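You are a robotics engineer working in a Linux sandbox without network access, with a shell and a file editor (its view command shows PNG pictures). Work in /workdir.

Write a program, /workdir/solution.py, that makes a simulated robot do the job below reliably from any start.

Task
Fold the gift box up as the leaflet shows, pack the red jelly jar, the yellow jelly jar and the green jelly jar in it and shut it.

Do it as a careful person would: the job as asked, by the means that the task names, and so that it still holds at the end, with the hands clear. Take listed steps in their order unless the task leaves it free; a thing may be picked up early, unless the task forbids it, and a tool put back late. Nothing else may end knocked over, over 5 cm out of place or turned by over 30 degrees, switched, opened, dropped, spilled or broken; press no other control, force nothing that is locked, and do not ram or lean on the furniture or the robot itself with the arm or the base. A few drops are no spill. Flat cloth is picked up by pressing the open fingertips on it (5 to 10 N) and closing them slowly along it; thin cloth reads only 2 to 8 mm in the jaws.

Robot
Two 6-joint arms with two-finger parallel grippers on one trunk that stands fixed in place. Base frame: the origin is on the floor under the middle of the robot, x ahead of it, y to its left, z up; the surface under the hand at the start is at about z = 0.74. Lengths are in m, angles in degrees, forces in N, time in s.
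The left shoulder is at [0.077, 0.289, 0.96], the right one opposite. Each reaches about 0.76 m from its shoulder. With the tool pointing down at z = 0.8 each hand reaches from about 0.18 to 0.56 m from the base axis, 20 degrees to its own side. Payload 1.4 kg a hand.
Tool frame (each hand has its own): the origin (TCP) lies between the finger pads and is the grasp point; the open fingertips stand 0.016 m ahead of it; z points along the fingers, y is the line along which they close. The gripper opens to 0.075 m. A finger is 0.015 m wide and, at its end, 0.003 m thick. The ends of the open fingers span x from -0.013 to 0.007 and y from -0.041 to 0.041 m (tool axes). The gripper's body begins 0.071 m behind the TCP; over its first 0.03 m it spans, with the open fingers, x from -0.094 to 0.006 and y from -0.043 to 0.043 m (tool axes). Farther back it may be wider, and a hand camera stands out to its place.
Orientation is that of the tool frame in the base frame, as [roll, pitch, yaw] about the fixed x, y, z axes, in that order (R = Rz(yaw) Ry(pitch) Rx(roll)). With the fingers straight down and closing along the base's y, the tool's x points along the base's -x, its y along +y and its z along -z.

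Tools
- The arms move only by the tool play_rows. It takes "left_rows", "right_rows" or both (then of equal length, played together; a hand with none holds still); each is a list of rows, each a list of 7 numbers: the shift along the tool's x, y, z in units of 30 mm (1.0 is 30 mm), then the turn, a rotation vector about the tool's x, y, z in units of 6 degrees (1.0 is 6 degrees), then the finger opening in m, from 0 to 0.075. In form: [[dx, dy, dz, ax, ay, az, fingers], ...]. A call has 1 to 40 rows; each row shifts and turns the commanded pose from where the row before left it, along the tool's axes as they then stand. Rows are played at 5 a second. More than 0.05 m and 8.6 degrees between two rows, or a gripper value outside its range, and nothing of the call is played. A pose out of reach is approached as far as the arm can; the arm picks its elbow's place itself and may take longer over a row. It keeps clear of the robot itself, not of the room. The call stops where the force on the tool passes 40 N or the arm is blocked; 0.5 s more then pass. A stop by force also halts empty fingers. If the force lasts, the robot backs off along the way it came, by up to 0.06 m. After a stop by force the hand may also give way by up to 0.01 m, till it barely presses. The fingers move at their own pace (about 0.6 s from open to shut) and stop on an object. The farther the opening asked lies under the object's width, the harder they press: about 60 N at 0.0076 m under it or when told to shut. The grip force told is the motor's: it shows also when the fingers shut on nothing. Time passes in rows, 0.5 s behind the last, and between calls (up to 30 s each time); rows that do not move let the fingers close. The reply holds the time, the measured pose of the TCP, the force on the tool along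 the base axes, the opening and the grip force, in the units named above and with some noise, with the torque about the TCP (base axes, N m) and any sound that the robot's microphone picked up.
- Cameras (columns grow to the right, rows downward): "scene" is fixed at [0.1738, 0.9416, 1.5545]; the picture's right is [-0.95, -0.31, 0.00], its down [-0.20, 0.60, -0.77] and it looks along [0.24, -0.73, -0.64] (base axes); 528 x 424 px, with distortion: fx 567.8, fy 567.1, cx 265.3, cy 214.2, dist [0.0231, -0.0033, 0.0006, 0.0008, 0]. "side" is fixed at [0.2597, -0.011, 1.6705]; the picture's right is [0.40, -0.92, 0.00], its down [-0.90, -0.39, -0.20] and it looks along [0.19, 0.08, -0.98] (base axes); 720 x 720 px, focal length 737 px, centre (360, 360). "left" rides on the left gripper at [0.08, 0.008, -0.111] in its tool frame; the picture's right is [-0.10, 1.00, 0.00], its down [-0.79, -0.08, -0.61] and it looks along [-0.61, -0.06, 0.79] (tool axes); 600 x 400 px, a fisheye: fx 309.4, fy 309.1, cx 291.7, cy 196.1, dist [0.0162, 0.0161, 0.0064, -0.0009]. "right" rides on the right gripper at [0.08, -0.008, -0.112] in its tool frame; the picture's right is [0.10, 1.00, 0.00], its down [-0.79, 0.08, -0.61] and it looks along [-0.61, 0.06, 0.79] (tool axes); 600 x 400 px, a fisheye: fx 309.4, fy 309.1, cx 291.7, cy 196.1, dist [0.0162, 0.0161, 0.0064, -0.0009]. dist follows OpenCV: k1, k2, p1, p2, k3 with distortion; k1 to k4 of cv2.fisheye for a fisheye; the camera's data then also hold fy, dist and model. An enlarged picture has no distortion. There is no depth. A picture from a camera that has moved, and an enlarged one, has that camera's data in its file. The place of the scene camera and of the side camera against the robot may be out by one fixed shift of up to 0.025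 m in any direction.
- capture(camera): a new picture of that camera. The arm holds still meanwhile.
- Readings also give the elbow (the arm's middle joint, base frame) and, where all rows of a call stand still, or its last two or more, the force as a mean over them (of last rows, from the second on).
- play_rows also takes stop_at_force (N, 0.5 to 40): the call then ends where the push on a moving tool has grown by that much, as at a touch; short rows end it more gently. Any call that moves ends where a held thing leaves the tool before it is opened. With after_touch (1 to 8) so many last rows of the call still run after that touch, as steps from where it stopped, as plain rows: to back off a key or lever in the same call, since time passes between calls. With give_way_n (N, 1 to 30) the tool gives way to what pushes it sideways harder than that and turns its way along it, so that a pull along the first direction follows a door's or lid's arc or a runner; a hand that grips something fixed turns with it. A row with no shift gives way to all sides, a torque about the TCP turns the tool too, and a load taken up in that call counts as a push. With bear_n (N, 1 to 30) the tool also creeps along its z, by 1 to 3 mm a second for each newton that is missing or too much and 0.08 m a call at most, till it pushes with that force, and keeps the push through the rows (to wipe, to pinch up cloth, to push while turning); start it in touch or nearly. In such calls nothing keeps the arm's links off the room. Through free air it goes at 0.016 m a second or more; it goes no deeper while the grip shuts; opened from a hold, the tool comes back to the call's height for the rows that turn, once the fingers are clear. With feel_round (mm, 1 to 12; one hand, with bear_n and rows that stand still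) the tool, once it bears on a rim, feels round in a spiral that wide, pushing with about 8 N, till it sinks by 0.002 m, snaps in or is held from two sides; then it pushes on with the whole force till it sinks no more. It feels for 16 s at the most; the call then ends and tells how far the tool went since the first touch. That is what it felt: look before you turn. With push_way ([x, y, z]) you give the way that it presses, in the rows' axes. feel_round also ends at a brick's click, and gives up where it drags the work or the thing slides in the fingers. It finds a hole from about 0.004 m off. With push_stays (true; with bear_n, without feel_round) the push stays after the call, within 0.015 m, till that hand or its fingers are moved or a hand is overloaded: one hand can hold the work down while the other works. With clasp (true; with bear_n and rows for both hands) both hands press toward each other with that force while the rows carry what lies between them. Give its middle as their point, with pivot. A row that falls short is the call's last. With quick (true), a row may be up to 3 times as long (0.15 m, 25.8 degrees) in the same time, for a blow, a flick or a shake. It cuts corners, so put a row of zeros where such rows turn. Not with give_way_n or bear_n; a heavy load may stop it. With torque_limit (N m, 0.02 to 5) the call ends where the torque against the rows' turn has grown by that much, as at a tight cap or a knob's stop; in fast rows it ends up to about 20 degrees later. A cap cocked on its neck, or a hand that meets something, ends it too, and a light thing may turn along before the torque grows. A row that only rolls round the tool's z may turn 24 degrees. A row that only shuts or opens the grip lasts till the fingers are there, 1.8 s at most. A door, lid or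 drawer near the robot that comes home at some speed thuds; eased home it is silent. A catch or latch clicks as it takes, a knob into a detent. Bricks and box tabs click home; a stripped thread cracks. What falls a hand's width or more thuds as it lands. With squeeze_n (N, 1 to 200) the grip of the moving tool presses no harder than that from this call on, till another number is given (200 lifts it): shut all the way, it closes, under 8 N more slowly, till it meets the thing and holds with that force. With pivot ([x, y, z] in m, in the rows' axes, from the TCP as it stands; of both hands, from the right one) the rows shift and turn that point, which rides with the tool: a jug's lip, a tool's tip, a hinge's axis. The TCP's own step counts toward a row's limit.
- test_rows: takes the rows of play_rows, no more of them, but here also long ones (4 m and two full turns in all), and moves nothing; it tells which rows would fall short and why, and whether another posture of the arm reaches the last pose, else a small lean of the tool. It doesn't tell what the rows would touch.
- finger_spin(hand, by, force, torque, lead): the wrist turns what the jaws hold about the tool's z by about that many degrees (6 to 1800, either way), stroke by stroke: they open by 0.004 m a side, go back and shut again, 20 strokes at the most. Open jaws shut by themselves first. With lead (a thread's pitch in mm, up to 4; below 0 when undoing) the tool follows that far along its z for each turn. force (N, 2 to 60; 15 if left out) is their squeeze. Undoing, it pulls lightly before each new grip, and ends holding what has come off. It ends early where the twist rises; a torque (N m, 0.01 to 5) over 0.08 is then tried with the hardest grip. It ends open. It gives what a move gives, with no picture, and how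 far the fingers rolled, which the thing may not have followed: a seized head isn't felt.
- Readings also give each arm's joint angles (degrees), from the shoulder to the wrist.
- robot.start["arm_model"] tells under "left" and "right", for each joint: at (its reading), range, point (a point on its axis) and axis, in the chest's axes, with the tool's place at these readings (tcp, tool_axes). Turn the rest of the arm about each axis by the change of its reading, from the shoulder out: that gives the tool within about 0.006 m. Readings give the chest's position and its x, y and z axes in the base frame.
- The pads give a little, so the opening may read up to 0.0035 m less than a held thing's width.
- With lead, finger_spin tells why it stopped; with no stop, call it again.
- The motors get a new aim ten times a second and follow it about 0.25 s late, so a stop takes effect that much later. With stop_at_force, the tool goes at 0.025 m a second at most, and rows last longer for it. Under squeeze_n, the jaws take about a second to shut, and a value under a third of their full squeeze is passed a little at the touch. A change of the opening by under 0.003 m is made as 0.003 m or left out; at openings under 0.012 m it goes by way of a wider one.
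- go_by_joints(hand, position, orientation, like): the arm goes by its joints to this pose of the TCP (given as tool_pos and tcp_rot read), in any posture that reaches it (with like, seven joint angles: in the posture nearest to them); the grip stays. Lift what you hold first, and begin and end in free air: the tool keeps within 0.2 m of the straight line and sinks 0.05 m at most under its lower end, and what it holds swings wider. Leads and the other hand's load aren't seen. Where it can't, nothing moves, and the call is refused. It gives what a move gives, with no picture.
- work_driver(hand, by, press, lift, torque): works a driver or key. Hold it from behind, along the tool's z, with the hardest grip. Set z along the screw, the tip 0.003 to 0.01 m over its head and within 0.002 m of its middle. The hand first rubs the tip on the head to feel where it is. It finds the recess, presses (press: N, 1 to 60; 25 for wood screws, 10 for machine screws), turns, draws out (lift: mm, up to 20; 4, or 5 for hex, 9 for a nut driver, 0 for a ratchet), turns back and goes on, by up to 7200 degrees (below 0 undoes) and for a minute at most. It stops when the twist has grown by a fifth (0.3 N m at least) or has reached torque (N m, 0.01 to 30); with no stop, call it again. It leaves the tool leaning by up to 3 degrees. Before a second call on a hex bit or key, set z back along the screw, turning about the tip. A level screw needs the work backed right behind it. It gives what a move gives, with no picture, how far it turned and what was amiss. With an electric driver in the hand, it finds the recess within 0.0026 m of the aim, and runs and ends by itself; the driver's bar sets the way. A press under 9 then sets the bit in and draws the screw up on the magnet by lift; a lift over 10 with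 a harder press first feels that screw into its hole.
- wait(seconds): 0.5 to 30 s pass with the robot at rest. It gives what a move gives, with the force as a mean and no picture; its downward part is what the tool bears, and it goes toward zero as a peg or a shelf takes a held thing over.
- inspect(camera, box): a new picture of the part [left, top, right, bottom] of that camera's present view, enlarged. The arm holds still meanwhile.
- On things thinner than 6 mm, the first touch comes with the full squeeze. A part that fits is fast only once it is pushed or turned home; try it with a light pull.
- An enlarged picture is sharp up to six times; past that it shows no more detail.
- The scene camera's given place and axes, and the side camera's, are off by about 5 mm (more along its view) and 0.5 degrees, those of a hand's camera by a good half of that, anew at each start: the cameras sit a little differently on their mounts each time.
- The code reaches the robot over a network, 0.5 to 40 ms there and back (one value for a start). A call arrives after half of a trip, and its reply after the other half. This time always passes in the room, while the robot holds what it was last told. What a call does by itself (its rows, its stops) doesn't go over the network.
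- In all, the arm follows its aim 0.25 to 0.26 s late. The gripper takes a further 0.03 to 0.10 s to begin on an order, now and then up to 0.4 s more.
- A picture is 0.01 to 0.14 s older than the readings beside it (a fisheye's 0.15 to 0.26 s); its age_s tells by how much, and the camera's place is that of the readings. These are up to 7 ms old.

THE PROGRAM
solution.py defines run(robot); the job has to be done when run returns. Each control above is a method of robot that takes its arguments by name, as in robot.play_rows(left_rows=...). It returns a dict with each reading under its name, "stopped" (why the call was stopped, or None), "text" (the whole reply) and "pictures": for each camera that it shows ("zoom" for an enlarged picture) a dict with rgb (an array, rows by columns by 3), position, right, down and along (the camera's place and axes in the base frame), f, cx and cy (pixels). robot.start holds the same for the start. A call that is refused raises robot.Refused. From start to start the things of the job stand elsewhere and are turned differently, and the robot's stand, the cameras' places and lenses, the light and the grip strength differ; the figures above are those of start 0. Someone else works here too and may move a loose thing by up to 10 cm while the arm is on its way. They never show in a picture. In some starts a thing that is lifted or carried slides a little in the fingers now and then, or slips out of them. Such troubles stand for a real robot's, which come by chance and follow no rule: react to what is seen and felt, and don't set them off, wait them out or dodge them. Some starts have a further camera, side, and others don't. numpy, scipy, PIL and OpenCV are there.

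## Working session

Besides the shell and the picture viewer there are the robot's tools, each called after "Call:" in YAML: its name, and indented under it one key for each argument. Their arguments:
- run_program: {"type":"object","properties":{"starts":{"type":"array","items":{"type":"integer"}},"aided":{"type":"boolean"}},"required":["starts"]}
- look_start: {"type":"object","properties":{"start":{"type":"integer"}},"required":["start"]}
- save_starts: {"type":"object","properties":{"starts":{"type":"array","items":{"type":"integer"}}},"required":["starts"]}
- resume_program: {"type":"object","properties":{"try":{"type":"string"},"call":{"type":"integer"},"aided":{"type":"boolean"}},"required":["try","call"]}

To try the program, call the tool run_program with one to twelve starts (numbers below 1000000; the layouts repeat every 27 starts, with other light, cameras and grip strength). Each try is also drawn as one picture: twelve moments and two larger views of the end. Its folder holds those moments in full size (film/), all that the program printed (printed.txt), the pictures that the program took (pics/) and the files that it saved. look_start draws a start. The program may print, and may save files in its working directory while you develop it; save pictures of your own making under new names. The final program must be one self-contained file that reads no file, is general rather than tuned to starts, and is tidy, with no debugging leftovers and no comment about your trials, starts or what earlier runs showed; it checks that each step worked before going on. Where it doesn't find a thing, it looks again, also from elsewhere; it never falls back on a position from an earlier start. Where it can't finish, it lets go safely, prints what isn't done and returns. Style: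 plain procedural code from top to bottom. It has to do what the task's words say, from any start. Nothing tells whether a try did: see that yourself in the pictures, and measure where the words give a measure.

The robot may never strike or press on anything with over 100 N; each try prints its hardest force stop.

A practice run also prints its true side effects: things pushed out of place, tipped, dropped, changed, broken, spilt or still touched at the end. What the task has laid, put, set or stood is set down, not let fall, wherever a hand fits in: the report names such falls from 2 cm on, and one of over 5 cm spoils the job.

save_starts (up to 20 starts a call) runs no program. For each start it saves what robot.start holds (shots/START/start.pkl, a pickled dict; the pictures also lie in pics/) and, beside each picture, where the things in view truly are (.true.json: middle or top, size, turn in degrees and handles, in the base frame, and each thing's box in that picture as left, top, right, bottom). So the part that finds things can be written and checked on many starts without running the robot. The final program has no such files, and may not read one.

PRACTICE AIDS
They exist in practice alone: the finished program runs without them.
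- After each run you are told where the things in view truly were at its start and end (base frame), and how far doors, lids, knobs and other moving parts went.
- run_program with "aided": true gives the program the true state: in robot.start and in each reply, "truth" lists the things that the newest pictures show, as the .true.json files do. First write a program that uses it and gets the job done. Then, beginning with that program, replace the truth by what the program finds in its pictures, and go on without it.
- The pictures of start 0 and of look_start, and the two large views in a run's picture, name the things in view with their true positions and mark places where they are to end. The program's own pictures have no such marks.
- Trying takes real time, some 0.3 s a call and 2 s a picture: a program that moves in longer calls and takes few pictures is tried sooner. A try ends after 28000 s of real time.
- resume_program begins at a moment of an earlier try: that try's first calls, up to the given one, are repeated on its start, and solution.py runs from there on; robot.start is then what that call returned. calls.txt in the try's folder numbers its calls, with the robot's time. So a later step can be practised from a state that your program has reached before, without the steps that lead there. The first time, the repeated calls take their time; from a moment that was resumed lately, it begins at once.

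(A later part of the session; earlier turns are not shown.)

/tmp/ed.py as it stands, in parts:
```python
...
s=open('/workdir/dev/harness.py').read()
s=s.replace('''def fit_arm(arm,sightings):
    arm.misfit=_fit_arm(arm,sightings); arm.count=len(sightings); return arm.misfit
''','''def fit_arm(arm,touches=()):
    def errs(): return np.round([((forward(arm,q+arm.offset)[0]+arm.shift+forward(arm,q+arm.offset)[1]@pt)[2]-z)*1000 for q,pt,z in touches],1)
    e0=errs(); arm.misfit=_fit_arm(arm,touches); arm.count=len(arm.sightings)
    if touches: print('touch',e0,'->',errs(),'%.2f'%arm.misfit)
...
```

View /tmp/ends.jpg

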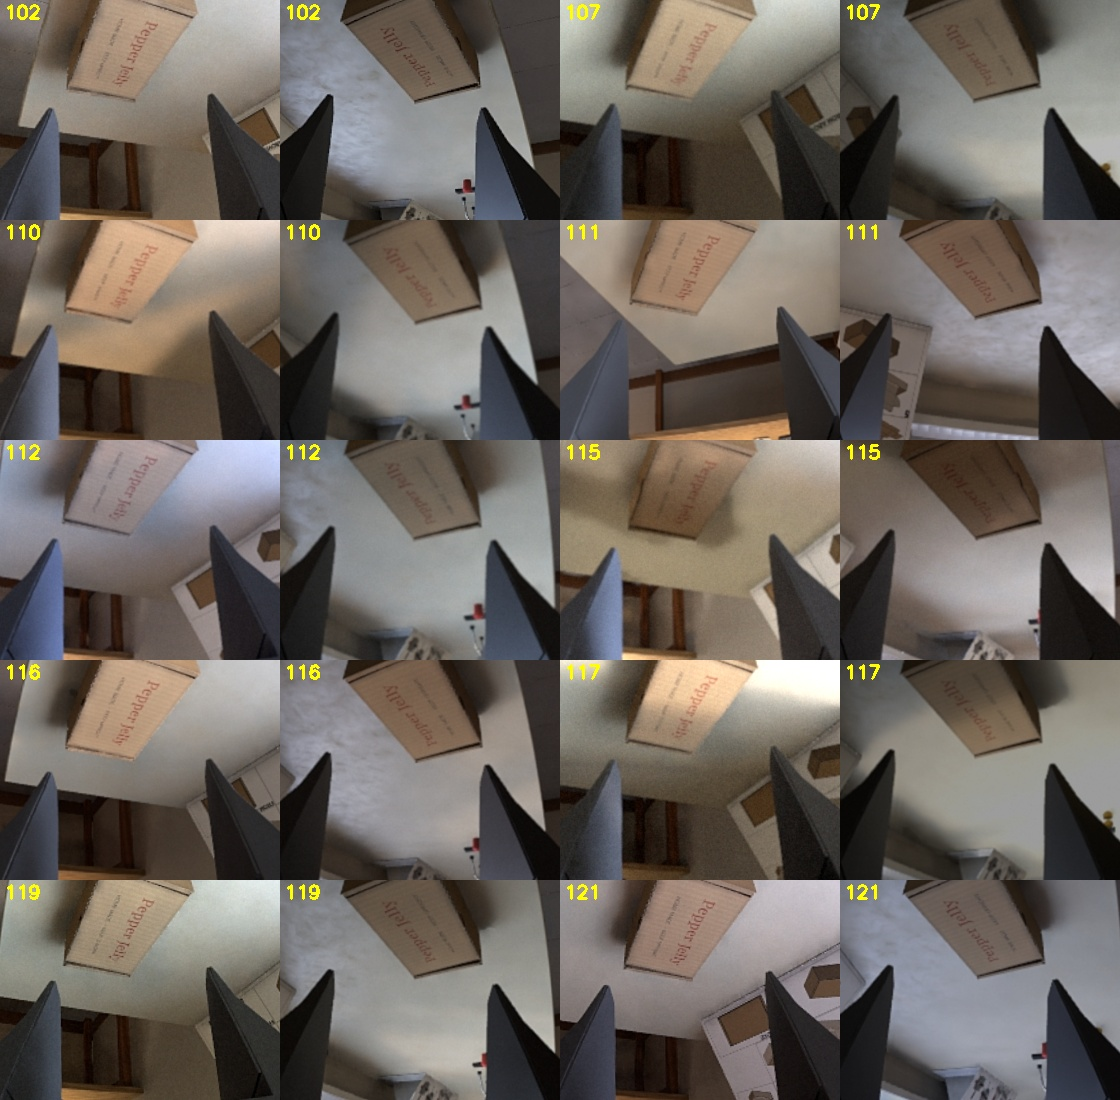

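```bash
cd /workdir && sed -n '1,3p;100,102p' runs/122_start112/calls.txt | cut -c1-250; for s in 102 107 110 111 112 115 116 117 119 121; do echo $s $(grep -ci click runs/122_start$s/calls.txt) $(grep -ci "stop" runs/122_start$s/calls.txt); done; ls runs/122_start112/pics/*.png | xargs -n1 basename | tr '\n' ' '
```

```text
1 2.8 s play_rows
2 3.5 s go_by_joints
3 4.3 s go_by_joints
100 147.7 s play_rows
101 150.1 s play_rows
102 151.4 s play_rows
102 0 0
107 0 0
110 0 0
111 0 0
112 0 0
115 0 0
116 0 0
117 0 0
119 0 0
121 0 0
000_left.png 000_right.png 000_scene.png 000_side.png 006_left.png 008_left.png 010_left.png 013_left.png 015_left.png 017_left.png 020_left.png 022_left.png 024_left.png 027_left.png 029_left.png 031_left.png 034_left.png 036_left.png 040_right.png 043_right.png 045_right.png 048_right.png 050_right.png 052_right.png 055_right.png 057_right.png 059_right.png 062_right.png 064_right.png 067_right.png 069_right.png 072_right.png 076_left.png 077_right.png 081_right.png 083_right.png 086_right.png 088_right.png 091_right.png 093_right.png 095_right.png 098_right.png 141_right.png 152_left.png 153_right.png 166_left.png 167_right.png 171_right.png 173_right.png 175_right.png 186_right.png 198_left.png 199_right.png 203_right.png 205_right.png 227_left.png 228_right.png 240_left.png 241_right.png 256_left.png 257_right.png 270_left.png 271_right.png 284_left.png 285_right.png 298_left.png 299_right.png 312_left.png 313_right.png 326_left.png 327_right.png 352_left.png 353_right.png 377_left.png 378_right.png 391_left.png 392_right.png 420_left.png 421_right.png 433_left.png 434_right.png 462_left.png 463_right.png 478_left.png 479_right.png 505_left.png 506_right.png 532_left.png 533_right.png 548_left.png 549_right.png 561_left.png 562_right.png 566_right.png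 577_right.png 580_left.png 581_right.png 585_right.png 595_right.png 599_left.png 600_right.png 604_right.png 614_right.png 617_left.png 618_right.png 632_left.png 633_right.png 646_left.png 647_right.png 658_left.png 659_right.png 671_left.png 672_right.png 
```

```bash
cd /workdir && python3 - <<'E'
import cv2,numpy as np
t=[]
for n in ('081_right','083_right','086_right','095_right','098_right','141_right','153_right','167_right','171_right','173_right','175_right','186_right','199_right','203_right','205_right','617_left','618_right','659_right'):
    im=cv2.imread('runs/122_start112/pics/%s.png'%n); im=cv2.resize(im,(390,260),interpolation=cv2.INTER_AREA)
    im=np.clip(im*(150/np.percentile(im,80)),0,255).astype(np.uint8); cv2.putText(im,n,(4,18),0,0.6,(0,255,255),2); t.append(im)
cv2.imwrite('/tmp/s.jpg',np.vstack([np.hstack(t[i:i+3]) for i in range(6,18,3)]))
E
```

```text
(no output)
```

View /tmp/s.jpg

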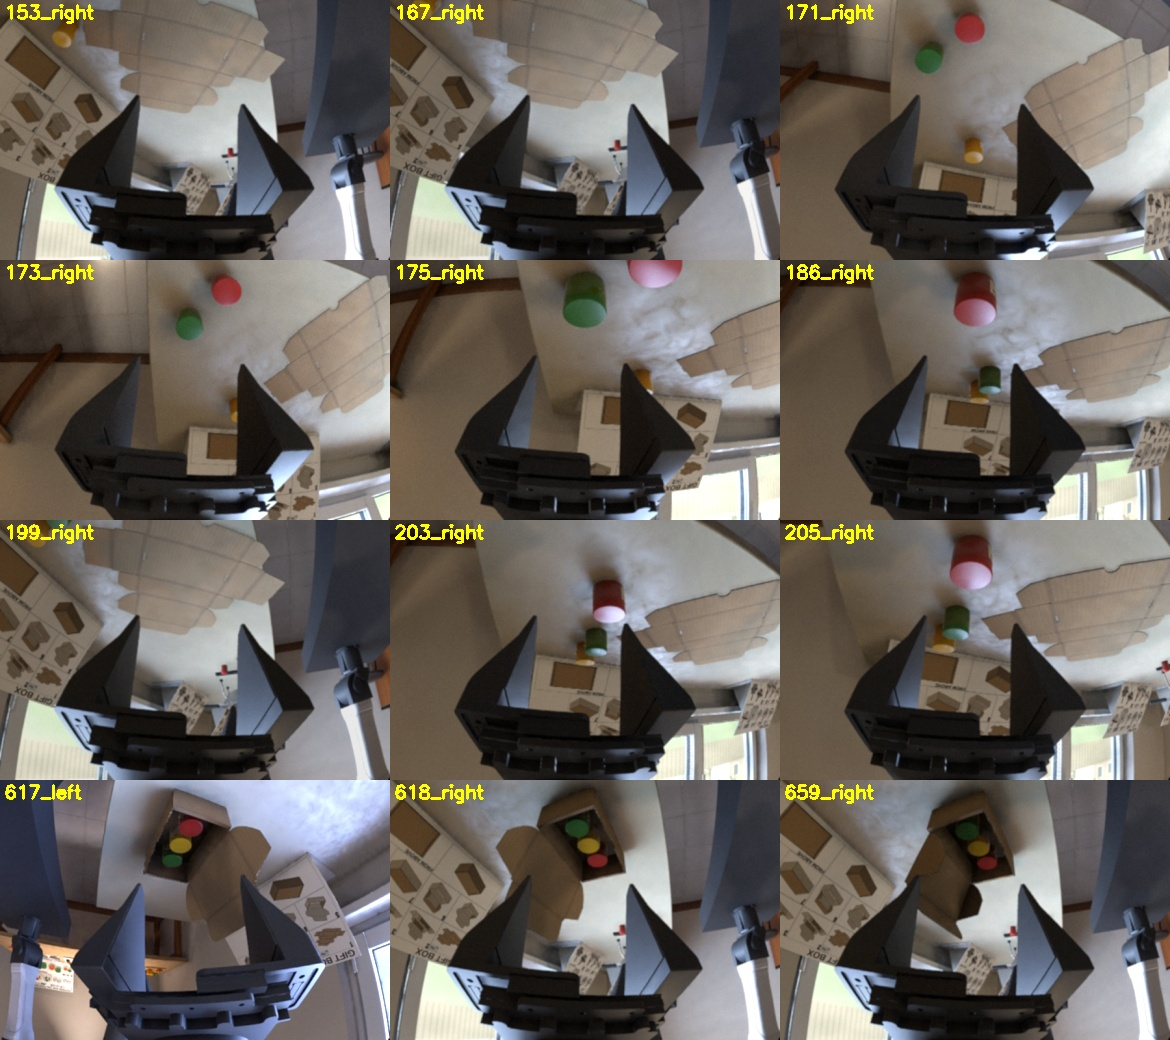

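Call:
run_program:
  starts: [270,271,275,276,280,282,284,285,286,287,288,289]

```text
start 270: the program ran to its end; ended at 1102 s after 571 calls; force stops 0; side effects: none; picture: runs/123_start270/film.png
truly, at the start (base frame, m): gift box middle [0.392, 0.05, 0.741], turned 23.0 degrees; red jelly jar middle [0.422, -0.114, 0.761], turned 20.0 degrees; gift box inside top [0.391, 0.054, 0.742], turned 23.0 degrees; yellow jelly jar middle [0.355, -0.191, 0.761], turned -20.0 degrees; green jelly jar middle [0.452, -0.191, 0.761], turned -27.0 degrees; gift box left back ear middle [0.26, 0.078, 0.741], turned to -0.0 degrees (shut 90.0, open 0.0); gift box left outer wall middle [0.282, 0.003, 0.741], turned to 0.0 degrees (shut 90.0, open 0.0); gift box left wall top middle [0.253, -0.01, 0.741], turned to -0.0 degrees (shut 90.0, open 0.0); gift box left inner wall middle [0.225, -0.022, 0.741], turned to -0.0 degrees (shut 90.0, open 0.0); gift box left front ear middle [0.322, -0.066, 0.741], turned to -0.0 degrees (shut 90.0, open 0.0); gift box left lid wing middle [0.233, 0.156, 0.741], turned to -0.0 degrees (shut 90.0, open 0.0); gift box back wall middle [0.36, 0.124, 0.741], turned to 0.0 degrees (shut 90.0, open 0.0); gift box lid middle [0.329, 0.196, 0.741], turned to -0.0 degrees (shut 90.0, open 0.0); gift box front wall middle [0.424, -0.023, 0.741], turned to -0.0 degrees (shut 90.0, open 0.0); gift box tuck flap middle [0.299, 0.265, 0.741], turned to 0.0 degrees (shut 90.0, open 0.0); gift box right back ear middle [0.463, 0.166, 0.741], turned to -0.0 degrees (shut 90.0, open 0.0)
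truly, at the end (base frame, m): gift box middle [0.403, 0.037, 0.741], turned -89.0 degrees; red jelly jar middle [0.401, 0.081, 0.763], turned 54.0 degrees; gift box inside top [0.407, 0.037, 0.742], turned -89.0 degrees; yellow jelly jar middle [0.403, 0.037, 0.763], turned 51.0 degrees; green jelly jar middle [0.403, -0.009, 0.763], turned 53.0 degrees; gift box left wall top middle [0.401, 0.125, 0.799], turned to 89.4 degrees (shut 90.0, open 0.0); gift box left front ear middle [0.372, 0.124, 0.769], turned to 89.4 degrees (shut 90.0, open 0.0); gift box left outer wall middle [0.401, 0.128, 0.77], turned to 89.5 degrees (shut 90.0, open 0.0); gift box left inner wall middle [0.401, 0.122, 0.771], turned to 89.9 degrees (shut 90.0, open 0.0); gift box left lid wing middle [0.401, 0.116, 0.776], turned to 99.1 degrees (shut 90.0, open 0.0); gift box left back ear middle [0.429, 0.126, 0.768], turned to 89.5 degrees (shut 90.0, open 0.0); gift box right wall top middle [0.405, -0.052, 0.799], turned to 89.5 degrees (shut 90.0, open 0.0); gift box right front ear middle [0.375, -0.053, 0.769], turned to 89.4 degrees (shut 90.0, open 0.0); gift box right outer wall middle [0.405, -0.054, 0.77], turned to 89.5 degrees (shut 90.0, open 0.0); cross bar middle [0.358, 0.739, 0.748], turned 0.0 degrees; gift box lid middle [0.402, 0.037, 0.797], turned to 91.1 degrees (shut 90.0, open 0.0)
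truly, parts that move: gift box left back ear turns from 90 (shut) to 0 (open) degrees: -0 at the start, -18.5 to 172 on the way, 89.5 at the end; gift box left outer wall turns from 90 (shut) to 0 (open) degrees: 0 at the start, 0 to 90 on the way, 89.5 at the end; gift box left wall top turns from 90 (shut) to 0 (open) degrees: -0 at the start, -0 to 99.6 on the way, 89.4 at the end; gift box left inner wall turns from 90 (shut) to 0 (open) degrees: -0 at the start, -0 to 99.6 on the way, 89.9 at the end; gift box left front ear turns from 90 (shut) to 0 (open) degrees: -0 at the start, -8.2 to 168 on the way, 89.4 at the end; gift box left lid wing turns from 90 (shut) to 0 (open) degrees: -0 at the start, -0 to 172 on the way, 99.1 at the end; gift box back wall turns from 90 (shut) to 0 (open) degrees: 0 at the start, -0.1 to 148.8 on the way, 91.3 at the end; gift box lid turns from 90 (shut) to 0 (open) degrees: -0 at the start, -43.8 to 91.1 on the way, 91.1 at the end
Trying again, as a move was cut short (stopped in row 4 (right hand): the held thing left the tool; the commanded pose is now the measured one).
The box is folded, packed and shut.

start 271: the program ran to its end; ended at 1084 s after 563 calls; force stops 0; side effects: none; picture: runs/123_start271/film.png
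truly, at the start (base frame, m): gift box middle [0.377, 0.115, 0.741], turned -95.0 degrees; red jelly jar middle [0.525, -0.103, 0.761], turned 81.0 degrees; gift box inside top [0.381, 0.115, 0.742], turned -95.0 degrees; yellow jelly jar middle [0.586, -0.174, 0.761], turned -56.0 degrees; green jelly jar middle [0.445, -0.146, 0.761], turned 115.0 degrees; gift box right inner wall middle [0.363, -0.066, 0.741], turned to -0.0 degrees (shut 90.0, open 0.0); gift box front wall middle [0.298, 0.122, 0.741], turned to -0.0 degrees (shut 90.0, open 0.0); gift box right wall top middle [0.365, -0.035, 0.741], turned to -0.0 degrees (shut 90.0, open 0.0); gift box left front ear middle [0.308, 0.232, 0.741], turned to -0.0 degrees (shut 90.0, open 0.0); gift box left outer wall middle [0.387, 0.235, 0.741], turned to -0.0 degrees (shut 90.0, open 0.0); gift box right front ear middle [0.29, 0.011, 0.741], turned to -0.0 degrees (shut 90.0, open 0.0); gift box right outer wall middle [0.368, -0.004, 0.741], turned to -0.0 degrees (shut 90.0, open 0.0); gift box back wall middle [0.457, 0.109, 0.741], turned to -0.0 degrees (shut 90.0, open 0.0); gift box left wall top middle [0.389, 0.266, 0.741], turned to -0.0 degrees (shut 90.0, open 0.0); gift box right back ear middle [0.447, -0.001, 0.741], turned to 0.0 degrees (shut 90.0, open 0.0); gift box left back ear middle [0.464, 0.22, 0.741], turned to 0.0 degrees (shut 90.0, open 0.0)
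truly, at the end (base frame, m): gift box middle [0.415, 0.038, 0.741], turned -88.0 degrees; red jelly jar middle [0.413, 0.087, 0.763], turned 151.0 degrees; gift box inside top [0.419, 0.038, 0.742], turned -88.0 degrees; yellow jelly jar middle [0.414, 0.042, 0.763], turned 23.0 degrees; green jelly jar middle [0.418, -0.009, 0.763], turned -175.0 degrees; gift box left wall top middle [0.412, 0.127, 0.799], turned to 87.5 degrees (shut 90.0, open 0.0); gift box left front ear middle [0.383, 0.126, 0.769], turned to 89.4 degrees (shut 90.0, open 0.0); gift box left outer wall middle [0.412, 0.129, 0.77], turned to 89.5 degrees (shut 90.0, open 0.0); gift box left inner wall middle [0.412, 0.124, 0.771], turned to 91.7 degrees (shut 90.0, open 0.0); gift box left lid wing middle [0.412, 0.117, 0.776], turned to 99.2 degrees (shut 90.0, open 0.0); gift box left back ear middle [0.44, 0.128, 0.768], turned to 89.5 degrees (shut 90.0, open 0.0); gift box right wall top middle [0.417, -0.05, 0.799], turned to 90.6 degrees (shut 90.0, open 0.0); gift box right front ear middle [0.388, -0.051, 0.769], turned to 89.4 degrees (shut 90.0, open 0.0); gift box lid middle [0.415, 0.038, 0.797], turned to 91.1 degrees (shut 90.0, open 0.0); gift box front wall middle [0.363, 0.037, 0.77], turned to 89.1 degrees (shut 90.0, open 0.0); gift box tuck flap middle [0.365, 0.037, 0.769], turned to 88.5 degrees (shut 90.0, open 0.0)
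truly, parts that move: gift box right inner wall turns from 90 (shut) to 0 (open) degrees: -0 at the start, -0.1 to 104.4 on the way, 88.7 at the end; gift box front wall turns from 90 (shut) to 0 (open) degrees: -0 at the start, -0 to 146.6 on the way, 89.1 at the end; gift box right wall top turns from 90 (shut) to 0 (open) degrees: -0 at the start, -0 to 100.3 on the way, 90.6 at the end; gift box left front ear turns from 90 (shut) to 0 (open) degrees: -0 at the start, -20.4 to 167.4 on the way, 89.4 at the end; gift box left outer wall turns from 90 (shut) to 0 (open) degrees: -0 at the start, -0.1 to 90.3 on the way, 89.5 at the end; gift box right front ear turns from 90 (shut) to 0 (open) degrees: -0 at the start, -20.4 to 166.2 on the way, 89.4 at the end; gift box right outer wall turns from 90 (shut) to 0 (open) degrees: -0 at the start, -0.3 to 89.8 on the way, 89.5 at the end; gift box back wall turns from 90 (shut) to 0 (open) degrees: -0 at the start, -0.1 to 150.9 on the way, 91.3 at the end
The box is folded, packed and shut.

start 275: the program ran to its end; ended at 1121 s after 589 calls; force stops 1, the hardest at 40 N; side effects: none; picture: runs/123_start275/film.png
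truly, at the start (base frame, m): gift box middle [0.433, 0.043, 0.741], turned -86.0 degrees; red jelly jar middle [0.265, -0.132, 0.761], turned -5.0 degrees; gift box inside top [0.437, 0.044, 0.742], turned -86.0 degrees; yellow jelly jar middle [0.517, -0.223, 0.761], turned -99.0 degrees; green jelly jar middle [0.581, -0.099, 0.761], turned 67.0 degrees; gift box left front ear middle [0.347, 0.148, 0.741], turned to -0.0 degrees (shut 90.0, open 0.0); gift box front wall middle [0.353, 0.038, 0.741], turned to -0.0 degrees (shut 90.0, open 0.0); gift box left outer wall middle [0.424, 0.163, 0.741], turned to -0.0 degrees (shut 90.0, open 0.0); gift box right inner wall middle [0.445, -0.138, 0.741], turned to -0.0 degrees (shut 90.0, open 0.0); gift box right front ear middle [0.362, -0.073, 0.741], turned to -0.0 degrees (shut 90.0, open 0.0); gift box left wall top middle [0.422, 0.194, 0.741], turned to 0.1 degrees (shut 90.0, open 0.0); gift box right wall top middle [0.443, -0.108, 0.741], turned to -0.0 degrees (shut 90.0, open 0.0); gift box left inner wall middle [0.42, 0.225, 0.741], turned to 0.1 degrees (shut 90.0, open 0.0); gift box right outer wall middle [0.441, -0.076, 0.741], turned to 0.0 degrees (shut 90.0, open 0.0); gift box left back ear middle [0.503, 0.159, 0.741], turned to 0.0 degrees (shut 90.0, open 0.0); gift box back wall middle [0.512, 0.049, 0.741], turned to -0.0 degrees (shut 90.0, open 0.0)
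truly, at the end (base frame, m): gift box middle [0.403, 0.042, 0.741], turned -88.0 degrees; red jelly jar middle [0.399, 0.089, 0.763], turned 18.0 degrees; gift box inside top [0.407, 0.042, 0.742], turned -88.0 degrees; yellow jelly jar middle [0.399, 0.042, 0.763], turned -61.0 degrees; gift box left wall top middle [0.399, 0.13, 0.799], turned to 87.3 degrees (shut 90.0, open 0.0); gift box left front ear middle [0.37, 0.129, 0.769], turned to 89.5 degrees (shut 90.0, open 0.0); gift box left outer wall middle [0.399, 0.133, 0.77], turned to 89.5 degrees (shut 90.0, open 0.0); gift box left inner wall middle [0.399, 0.128, 0.771], turned to 92.0 degrees (shut 90.0, open 0.0); gift box left lid wing middle [0.399, 0.121, 0.776], turned to 99.1 degrees (shut 90.0, open 0.0); gift box left back ear middle [0.427, 0.131, 0.768], turned to 89.5 degrees (shut 90.0, open 0.0); gift box right wall top middle [0.406, -0.047, 0.799], turned to 88.5 degrees (shut 90.0, open 0.0); gift box right front ear middle [0.377, -0.048, 0.769], turned to 89.5 degrees (shut 90.0, open 0.0); gift box right outer wall middle [0.406, -0.049, 0.77], turned to 89.5 degrees (shut 90.0, open 0.0); gift box lid middle [0.402, 0.042, 0.797], turned to 91.1 degrees (shut 90.0, open 0.0); gift box front wall middle [0.351, 0.04, 0.77], turned to 89.1 degrees (shut 90.0, open 0.0); gift box tuck flap middle [0.353, 0.04, 0.769], turned to 88.5 degrees (shut 90.0, open 0.0)
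truly, parts that move: gift box left front ear turns from 90 (shut) to 0 (open) degrees: -0 at the start, -27.7 to 166.5 on the way, 89.5 at the end; gift box front wall turns from 90 (shut) to 0 (open) degrees: -0 at the start, -0 to 149.7 on the way, 89.1 at the end; gift box left outer wall turns from 90 (shut) to 0 (open) degrees: -0 at the start, -0 to 90.1 on the way, 89.5 at the end; gift box right inner wall turns from 90 (shut) to 0 (open) degrees: -0 at the start, -0 to 107.5 on the way, 90.7 at the end; gift box right front ear turns from 90 (shut) to 0 (open) degrees: -0 at the start, -27.7 to 166.8 on the way, 89.5 at the end; gift box left wall top turns from 90 (shut) to 0 (open) degrees: 0.1 at the start, 0 to 99.9 on the way, 87.3 at the end; gift box right wall top turns from 90 (shut) to 0 (open) degrees: -0 at the start, -0 to 100.1 on the way, 88.5 at the end; gift box left inner wall turns from 90 (shut) to 0 (open) degrees: 0.1 at the start, 0 to 106.5 on the way, 92 at the end
Trying again, as a move was cut short (stopped in row 1 (left hand): the force on the tool passed its limit at 40 N (the readings are from after the stop); the commanded pose is now the measured one).
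The box is folded, packed and shut.

start 276: the program ran to its end; ended at 1178 s after 606 calls; force stops 0; side effects: none; picture: runs/123_start276/film.png
truly, at the start (base frame, m): gift box middle [0.412, 0.061, 0.741], turned -83.0 degrees; red jelly jar middle [0.427, -0.188, 0.761], turned 118.0 degrees; gift box inside top [0.416, 0.061, 0.742], turned -83.0 degrees; yellow jelly jar middle [0.366, -0.116, 0.761], turned 71.0 degrees; green jelly jar middle [0.601, -0.216, 0.761], turned -92.0 degrees; gift box front wall middle [0.333, 0.05, 0.741], turned to -0.0 degrees (shut 90.0, open 0.0); gift box right front ear middle [0.349, -0.059, 0.741], turned to -0.0 degrees (shut 90.0, open 0.0); gift box left front ear middle [0.32, 0.16, 0.741], turned to -0.0 degrees (shut 90.0, open 0.0); gift box right outer wall middle [0.428, -0.058, 0.741], turned to 0.0 degrees (shut 90.0, open 0.0); gift box left outer wall middle [0.397, 0.179, 0.741], turned to 0.0 degrees (shut 90.0, open 0.0); gift box right wall top middle [0.432, -0.09, 0.741], turned to -0.0 degrees (shut 90.0, open 0.0); gift box right inner wall middle [0.436, -0.12, 0.741], turned to -0.0 degrees (shut 90.0, open 0.0); gift box left wall top middle [0.393, 0.211, 0.741], turned to -0.0 degrees (shut 90.0, open 0.0); gift box back wall middle [0.492, 0.071, 0.741], turned to 0.0 degrees (shut 90.0, open 0.0); gift box left inner wall middle [0.389, 0.241, 0.741], turned to -0.0 degrees (shut 90.0, open 0.0); gift box right back ear middle [0.504, -0.039, 0.741], turned to -0.0 degrees (shut 90.0, open 0.0)
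truly, at the end (base frame, m): gift box middle [0.401, 0.034, 0.741], turned -90.0 degrees; red jelly jar middle [0.402, 0.081, 0.763], turned -169.0 degrees; gift box inside top [0.405, 0.034, 0.742], turned -90.0 degrees; yellow jelly jar middle [0.401, 0.037, 0.763], turned 85.0 degrees; green jelly jar middle [0.401, -0.016, 0.763], turned -10.0 degrees; gift box left wall top middle [0.401, 0.123, 0.799], turned to 87.9 degrees (shut 90.0, open 0.0); gift box left front ear middle [0.372, 0.123, 0.769], turned to 89.4 degrees (shut 90.0, open 0.0); gift box left outer wall middle [0.401, 0.125, 0.77], turned to 89.5 degrees (shut 90.0, open 0.0); gift box left inner wall middle [0.401, 0.12, 0.771], turned to 91.4 degrees (shut 90.0, open 0.0); gift box left lid wing middle [0.401, 0.113, 0.776], turned to 99.2 degrees (shut 90.0, open 0.0); gift box left back ear middle [0.43, 0.123, 0.768], turned to 89.5 degrees (shut 90.0, open 0.0); cross bar middle [0.458, 0.639, 0.748], turned 0.0 degrees; gift box right wall top middle [0.402, -0.054, 0.799], turned to 87.2 degrees (shut 90.0, open 0.0); gift box right front ear middle [0.372, -0.054, 0.769], turned to 89.4 degrees (shut 90.0, open 0.0); gift box right outer wall middle [0.402, -0.057, 0.77], turned to 89.5 degrees (shut 90.0, open 0.0); gift box right inner wall middle [0.402, -0.052, 0.771], turned to 92.0 degrees (shut 90.0, open 0.0)
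truly, parts that move: gift box front wall turns from 90 (shut) to 0 (open) degrees: -0 at the start, -0 to 146.1 on the way, 89.1 at the end; gift box right front ear turns from 90 (shut) to 0 (open) degrees: -0 at the start, -18.8 to 167.5 on the way, 89.4 at the end; gift box left front ear turns from 90 (shut) to 0 (open) degrees: -0 at the start, -18.8 to 167.6 on the way, 89.4 at the end; gift box right outer wall turns from 90 (shut) to 0 (open) degrees: 0 at the start, -2.6 to 90.3 on the way, 89.5 at the end; gift box left outer wall turns from 90 (shut) to 0 (open) degrees: 0 at the start, -0.1 to 90 on the way, 89.5 at the end; gift box right wall top turns from 90 (shut) to 0 (open) degrees: -0 at the start, -0 to 100.4 on the way, 87.2 at the end; gift box right inner wall turns from 90 (shut) to 0 (open) degrees: -0 at the start, -0 to 108.7 on the way, 92 at the end; gift box left wall top turns from 90 (shut) to 0 (open) degrees: -0 at the start, -0 to 99.9 on the way, 87.9 at the end
The box is folded, packed and shut.

start 280: the program ran to its end; ended at 1204 s after 630 calls; force stops 0; side effects: none; picture: runs/123_start280/film.png
truly, at the start (base frame, m): gift box middle [0.501, 0.097, 0.741], turned -130.0 degrees; red jelly jar middle [0.408, -0.158, 0.761], turned -5.0 degrees; gift box inside top [0.504, 0.094, 0.742], turned -130.0 degrees; yellow jelly jar middle [0.517, -0.159, 0.761], turned -148.0 degrees; green jelly jar middle [0.659, -0.159, 0.761], turned -140.0 degrees; gift box right front ear middle [0.369, 0.062, 0.741], turned to -0.0 degrees (shut 90.0, open 0.0); gift box front wall middle [0.44, 0.148, 0.741], turned to -0.0 degrees (shut 90.0, open 0.0); gift box right outer wall middle [0.423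, 0.005, 0.741], turned to 0.0 degrees (shut 90.0, open 0.0); gift box right wall top middle [0.403, -0.019, 0.741], turned to -0.0 degrees (shut 90.0, open 0.0); gift box right inner wall middle [0.383, -0.043, 0.741], turned to -0.0 degrees (shut 90.0, open 0.0); gift box right back ear middle [0.489, -0.039, 0.741], turned to -0.0 degrees (shut 90.0, open 0.0); gift box left front ear middle [0.512, 0.232, 0.741], turned to -0.0 degrees (shut 90.0, open 0.0); gift box back wall middle [0.562, 0.045, 0.741], turned to 0.0 degrees (shut 90.0, open 0.0); gift box left outer wall middle [0.578, 0.188, 0.741], turned to 0.0 degrees (shut 90.0, open 0.0); gift box left wall top middle [0.598, 0.212, 0.741], turned to -0.0 degrees (shut 90.0, open 0.0); gift box right lid wing middle [0.556, -0.086, 0.741], turned to -0.0 degrees (shut 90.0, open 0.0)
truly, at the end (base frame, m): gift box middle [0.411, 0.043, 0.741], turned -88.0 degrees; red jelly jar middle [0.409, 0.089, 0.763], turned 9.0 degrees; gift box inside top [0.415, 0.043, 0.742], turned -88.0 degrees; yellow jelly jar middle [0.41, 0.043, 0.763], turned -74.0 degrees; green jelly jar middle [0.413, -0.006, 0.763], turned -92.0 degrees; gift box left wall top middle [0.408, 0.132, 0.799], turned to 88.4 degrees (shut 90.0, open 0.0); gift box left front ear middle [0.378, 0.131, 0.769], turned to 89.4 degrees (shut 90.0, open 0.0); gift box left outer wall middle [0.407, 0.134, 0.77], turned to 89.5 degrees (shut 90.0, open 0.0); gift box left inner wall middle [0.408, 0.129, 0.771], turned to 90.8 degrees (shut 90.0, open 0.0); gift box left lid wing middle [0.408, 0.122, 0.776], turned to 99.1 degrees (shut 90.0, open 0.0); gift box left back ear middle [0.436, 0.133, 0.768], turned to 89.5 degrees (shut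 90.0, open 0.0); gift box right wall top middle [0.415, -0.045, 0.799], turned to 91.1 degrees (shut 90.0, open 0.0); gift box right front ear middle [0.386, -0.046, 0.769], turned to 89.5 degrees (shut 90.0, open 0.0); gift box lid middle [0.411, 0.043, 0.797], turned to 91.1 degrees (shut 90.0, open 0.0); gift box front wall middle [0.36, 0.041, 0.77], turned to 89.1 degrees (shut 90.0, open 0.0); gift box tuck flap middle [0.362, 0.041, 0.769], turned to 88.5 degrees (shut 90.0, open 0.0)
truly, parts that move: gift box right front ear turns from 90 (shut) to 0 (open) degrees: -0 at the start, -25.4 to 167 on the way, 89.5 at the end; gift box front wall turns from 90 (shut) to 0 (open) degrees: -0 at the start, -0 to 148.3 on the way, 89.1 at the end; gift box right outer wall turns from 90 (shut) to 0 (open) degrees: 0 at the start, -0.1 to 90 on the way, 89.5 at the end; gift box right wall top turns from 90 (shut) to 0 (open) degrees: -0 at the start, -0 to 100.3 on the way, 91.1 at the end; gift box right inner wall turns from 90 (shut) to 0 (open) degrees: -0 at the start, -0 to 100.6 on the way, 88.2 at the end; gift box right back ear turns from 90 (shut) to 0 (open) degrees: -0 at the start, -18.4 to 163.5 on the way, 89.5 at the end; gift box left front ear turns from 90 (shut) to 0 (open) degrees: -0 at the start, -25.4 to 167.3 on the way, 89.4 at the end; gift box back wall turns from 90 (shut) to 0 (open) degrees: 0 at the start, -0.3 to 148.8 on the way, 91.3 at the end
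Trying again, as the right hand missed the red jar.
The box is folded, packed and shut.

start 282: the program ran to its end; ended at 1083 s after 563 calls; force stops 0; side effects: none; picture: runs/123_start282/film.png
truly, at the start (base frame, m): gift box middle [0.41, -0.075, 0.741], turned -60.0 degrees; red jelly jar middle [0.407, -0.231, 0.763], turned -141.0 degrees; gift box inside top [0.414, -0.073, 0.742], turned -60.0 degrees; yellow jelly jar middle [0.61, -0.201, 0.761], turned 48.0 degrees; green jelly jar middle [0.526, -0.318, 0.761], turned -142.0 degrees; gift box left front ear middle [0.287, -0.018, 0.741], turned to -0.0 degrees (shut 90.0, open 0.0); gift box left wall top middle [0.335, 0.056, 0.741], turned to -0.0 degrees (shut 90.0, open 0.0); gift box left inner wall middle [0.32, 0.083, 0.741], turned to -0.0 degrees (shut 90.0, open 0.0); gift box left outer wall middle [0.35, 0.029, 0.741], turned to -0.0 degrees (shut 90.0, open 0.0); gift box front wall middle [0.341, -0.115, 0.741], turned to -0.0 degrees (shut 90.0, open 0.0); gift box left back ear middle [0.423, 0.06, 0.741], turned to -0.0 degrees (shut 90.0, open 0.0); gift box right front ear middle [0.397, -0.21, 0.741], turned to -0.0 degrees (shut 90.0, open 0.0); gift box back wall middle [0.48, -0.035, 0.741], turned to 0.0 degrees (shut 90.0, open 0.0); gift box right outer wall middle [0.47, -0.179, 0.741], turned to 0.0 degrees (shut 90.0, open 0.0); gift box right wall top middle [0.486, -0.206, 0.741], turned to -0.0 degrees (shut 90.0, open 0.0); gift box left lid wing middle [0.497, 0.095, 0.741], turned to 0.0 degrees (shut 90.0, open 0.0)
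truly, at the end (base frame, m): gift box middle [0.401, 0.042, 0.741], turned -89.0 degrees; gift box inside top [0.405, 0.042, 0.742], turned -89.0 degrees; yellow jelly jar middle [0.398, 0.048, 0.763], turned 130.0 degrees; green jelly jar middle [0.399, 0.0, 0.763], turned -49.0 degrees; gift box left wall top middle [0.399, 0.131, 0.799], turned to 89.2 degrees (shut 90.0, open 0.0); gift box left front ear middle [0.37, 0.131, 0.769], turned to 89.4 degrees (shut 90.0, open 0.0); cross bar middle [0.408, 0.639, 0.748], turned 0.0 degrees; gift box left outer wall middle [0.399, 0.133, 0.77], turned to 89.5 degrees (shut 90.0, open 0.0); gift box left inner wall middle [0.399, 0.128, 0.771], turned to 90.1 degrees (shut 90.0, open 0.0); gift box left lid wing middle [0.399, 0.121, 0.776], turned to 99.1 degrees (shut 90.0, open 0.0); gift box left back ear middle [0.428, 0.132, 0.768], turned to 89.5 degrees (shut 90.0, open 0.0); gift box right wall top middle [0.403, -0.046, 0.799], turned to 88.8 degrees (shut 90.0, open 0.0); gift box lid middle [0.401, 0.042, 0.797], turned to 91.1 degrees (shut 90.0, open 0.0); gift box front wall middle [0.35, 0.042, 0.77], turned to 89.2 degrees (shut 90.0, open 0.0); gift box tuck flap middle [0.352, 0.042, 0.769], turned to 88.4 degrees (shut 90.0, open 0.0); gift box right outer wall middle [0.403, -0.049, 0.77], turned to 89.5 degrees (shut 90.0, open 0.0)
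truly, parts that move: gift box left front ear turns from 90 (shut) to 0 (open) degrees: -0 at the start, -23.5 to 167 on the way, 89.4 at the end; gift box left wall top turns from 90 (shut) to 0 (open) degrees: -0 at the start, -0 to 100.9 on the way, 89.2 at the end; gift box left inner wall turns from 90 (shut) to 0 (open) degrees: -0 at the start, -0 to 109.3 on the way, 90.1 at the end; gift box left outer wall turns from 90 (shut) to 0 (open) degrees: -0 at the start, -0 to 90 on the way, 89.5 at the end; gift box front wall turns from 90 (shut) to 0 (open) degrees: -0 at the start, -0 to 147.7 on the way, 89.2 at the end; gift box left back ear turns from 90 (shut) to 0 (open) degrees: -0 at the start, -19 to 170.2 on the way, 89.5 at the end; gift box right front ear turns from 90 (shut) to 0 (open) degrees: -0 at the start, -23.5 to 167.1 on the way, 89.4 at the end; gift box back wall turns from 90 (shut) to 0 (open) degrees: 0 at the start, -0.2 to 149 on the way, 91.2 at the end
The box is folded, packed and shut.

start 284: the program ran to its end; ended at 1187 s after 633 calls; force stops 0; side effects: none; picture: runs/123_start284/film.png
truly, at the start (base frame, m): gift box middle [0.329, 0.138, 0.741], turned -169.0 degrees; red jelly jar middle [0.571, -0.176, 0.761], turned 64.0 degrees; gift box inside top [0.33, 0.134, 0.742], turned -169.0 degrees; yellow jelly jar middle [0.625, -0.112, 0.761], turned -84.0 degrees; green jelly jar middle [0.436, -0.138, 0.761], turned -17.0 degrees; gift box tuck flap middle [0.375, -0.092, 0.741], turned to 0.0 degrees (shut 90.0, open 0.0); gift box lid middle [0.36, -0.018, 0.741], turned to -0.0 degrees (shut 90.0, open 0.0); gift box right back ear middle [0.236, 0.04, 0.741], turned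 to -0.0 degrees (shut 90.0, open 0.0); gift box right outer wall middle [0.211, 0.114, 0.741], turned to 0.0 degrees (shut 90.0, open 0.0); gift box right lid wing middle [0.258, -0.039, 0.741], turned to -0.0 degrees (shut 90.0, open 0.0); gift box right wall top middle [0.181, 0.108, 0.741], turned to -0.0 degrees (shut 90.0, open 0.0); gift box back wall middle [0.345, 0.059, 0.741], turned to -0.0 degrees (shut 90.0, open 0.0); gift box right inner wall middle [0.151, 0.102, 0.741], turned to -0.0 degrees (shut 90.0, open 0.0); gift box right front ear middle [0.205, 0.193, 0.741], turned to -0.0 degrees (shut 90.0, open 0.0); gift box left lid wing middle [0.462, 0.002, 0.741], turned to -0.0 degrees (shut 90.0, open 0.0); gift box front wall middle [0.314, 0.216, 0.741], turned to -0.0 degrees (shut 90.0, open 0.0)
truly, at the end (base frame, m): gift box middle [0.408, 0.038, 0.741], turned -87.0 degrees; red jelly jar middle [0.406, 0.084, 0.763], turned 159.0 degrees; gift box inside top [0.412, 0.039, 0.742], turned -87.0 degrees; yellow jelly jar middle [0.407, 0.04, 0.763], turned -24.0 degrees; gift box left wall top middle [0.403, 0.127, 0.799], turned to 90.1 degrees (shut 90.0, open 0.0); gift box left front ear middle [0.374, 0.125, 0.769], turned to 89.4 degrees (shut 90.0, open 0.0); gift box left outer wall middle [0.403, 0.129, 0.77], turned to 89.5 degrees (shut 90.0, open 0.0); gift box left inner wall middle [0.403, 0.124, 0.771], turned to 89.2 degrees (shut 90.0, open 0.0); gift box left lid wing middle [0.403, 0.118, 0.776], turned to 97.2 degrees (shut 90.0, open 0.0); gift box left back ear middle [0.431, 0.129, 0.768], turned to 89.5 degrees (shut 90.0, open 0.0); gift box right wall top middle [0.413, -0.05, 0.799], turned to 90.1 degrees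 (shut 90.0, open 0.0); gift box right front ear middle [0.384, -0.052, 0.769], turned to 89.4 degrees (shut 90.0, open 0.0); cross bar middle [-0.057, 0.493, 0.748], turned 45.0 degrees; gift box right outer wall middle [0.413, -0.052, 0.77], turned to 89.5 degrees (shut 90.0, open 0.0); gift box right inner wall middle [0.413, -0.047, 0.771], turned to 89.2 degrees (shut 90.0, open 0.0); gift box right lid wing middle [0.412, -0.041, 0.776], turned to 99.1 degrees (shut 90.0, open 0.0)
truly, parts that move: gift box tuck flap turns from 90 (shut) to 0 (open) degrees: 0 at the start, 0 to 114.1 on the way, 88.5 at the end; gift box lid turns from 90 (shut) to 0 (open) degrees: -0 at the start, -43.4 to 91.1 on the way, 91.1 at the end; gift box right back ear turns from 90 (shut) to 0 (open) degrees: -0 at the start, -17.5 to 161.5 on the way, 89.5 at the end; gift box right outer wall turns from 90 (shut) to 0 (open) degrees: 0 at the start, -2.1 to 90.3 on the way, 89.5 at the end; gift box right lid wing turns from 90 (shut) to 0 (open) degrees: -0 at the start, -0 to 172 on the way, 99.1 at the end; gift box right wall top turns from 90 (shut) to 0 (open) degrees: -0 at the start, -0 to 100.4 on the way, 90.1 at the end; gift box back wall turns from 90 (shut) to 0 (open) degrees: -0 at the start, -0.2 to 148.5 on the way, 91.3 at the end; gift box right inner wall turns from 90 (shut) to 0 (open) degrees: -0 at the start, -0 to 101.1 on the way, 89.2 at the end
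Trying again, as the right hand missed the green jar.
The box is folded, packed and shut.

start 285: the program ran to its end; ended at 1074 s after 558 calls; force stops 0; side effects: none; picture: runs/123_start285/film.png
truly, at the start (base frame, m): gift box middle [0.368, 0.071, 0.741], turned -94.0 degrees; red jelly jar middle [0.465, -0.199, 0.761], turned 69.0 degrees; gift box inside top [0.372, 0.071, 0.742], turned -94.0 degrees; yellow jelly jar middle [0.559, -0.166, 0.761], turned 72.0 degrees; green jelly jar middle [0.439, -0.121, 0.761], turned -39.0 degrees; gift box front wall middle [0.288, 0.076, 0.741], turned to -0.0 degrees (shut 90.0, open 0.0); gift box left front ear middle [0.296, 0.187, 0.741], turned to -0.0 degrees (shut 90.0, open 0.0); gift box left outer wall middle [0.375, 0.191, 0.741], turned to 0.0 degrees (shut 90.0, open 0.0); gift box right inner wall middle [0.356, -0.11, 0.741], turned to -0.0 degrees (shut 90.0, open 0.0); gift box left wall top middle [0.377, 0.222, 0.741], turned to -0.0 degrees (shut 90.0, open 0.0); gift box back wall middle [0.447, 0.066, 0.741], turned to 0.0 degrees (shut 90.0, open 0.0); gift box right wall top middle [0.358, -0.08, 0.741], turned to -0.0 degrees (shut 90.0, open 0.0); gift box right front ear middle [0.282, -0.034, 0.741], turned to -0.0 degrees (shut 90.0, open 0.0); gift box left back ear middle [0.453, 0.177, 0.741], turned to -0.0 degrees (shut 90.0, open 0.0); gift box left inner wall middle [0.379, 0.253, 0.741], turned to -0.0 degrees (shut 90.0, open 0.0); gift box right outer wall middle [0.36, -0.049, 0.741], turned to 0.0 degrees (shut 90.0, open 0.0)
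truly, at the end (base frame, m): gift box middle [0.407, 0.043, 0.741], turned -87.0 degrees; red jelly jar middle [0.405, 0.088, 0.763], turned 149.0 degrees; gift box inside top [0.411, 0.043, 0.742], turned -87.0 degrees; yellow jelly jar middle [0.407, 0.046, 0.763], turned 104.0 degrees; green jelly jar middle [0.408, -0.005, 0.763], turned 12.0 degrees; gift box left wall top middle [0.404, 0.132, 0.799], turned to 88.5 degrees (shut 90.0, open 0.0); gift box left front ear middle [0.374, 0.13, 0.769], turned to 89.4 degrees (shut 90.0, open 0.0); gift box left outer wall middle [0.403, 0.134, 0.77], turned to 89.5 degrees (shut 90.0, open 0.0); gift box left inner wall middle [0.404, 0.129, 0.771], turned to 90.7 degrees (shut 90.0, open 0.0); gift box left lid wing middle [0.404, 0.122, 0.776], turned to 99.1 degrees (shut 90.0, open 0.0); gift box left back ear middle [0.432, 0.133, 0.768], turned to 89.5 degrees (shut 90.0, open 0.0); cross bar middle [0.408, 0.689, 0.748], turned 0.0 degrees; gift box right wall top middle [0.411, -0.046, 0.799], turned to 90.8 degrees (shut 90.0, open 0.0); gift box right front ear middle [0.382, -0.047, 0.769], turned to 89.4 degrees (shut 90.0, open 0.0); gift box lid middle [0.407, 0.043, 0.797], turned to 91.1 degrees (shut 90.0, open 0.0); gift box front wall middle [0.356, 0.041, 0.77], turned to 89.1 degrees (shut 90.0, open 0.0)
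truly, parts that move: gift box front wall turns from 90 (shut) to 0 (open) degrees: -0 at the start, -0 to 143.9 on the way, 89.1 at the end; gift box left front ear turns from 90 (shut) to 0 (open) degrees: -0 at the start, -12.1 to 167.2 on the way, 89.4 at the end; gift box left outer wall turns from 90 (shut) to 0 (open) degrees: 0 at the start, 0 to 90.3 on the way, 89.5 at the end; gift box right inner wall turns from 90 (shut) to 0 (open) degrees: -0 at the start, -0 to 102.3 on the way, 88.4 at the end; gift box left wall top turns from 90 (shut) to 0 (open) degrees: -0 at the start, -0 to 100 on the way, 88.5 at the end; gift box back wall turns from 90 (shut) to 0 (open) degrees: 0 at the start, -0.3 to 148 on the way, 91.3 at the end; gift box right wall top turns from 90 (shut) to 0 (open) degrees: -0 at the start, -0 to 100.3 on the way, 90.8 at the end; gift box right front ear turns from 90 (shut) to 0 (open) degrees: -0 at the start, -12.1 to 167.4 on the way, 89.4 at the end
The box is folded, packed and shut.

start 286: the program ran to its end; ended at 1072 s after 553 calls; force stops 0; side effects: none; picture: runs/123_start286/film.png
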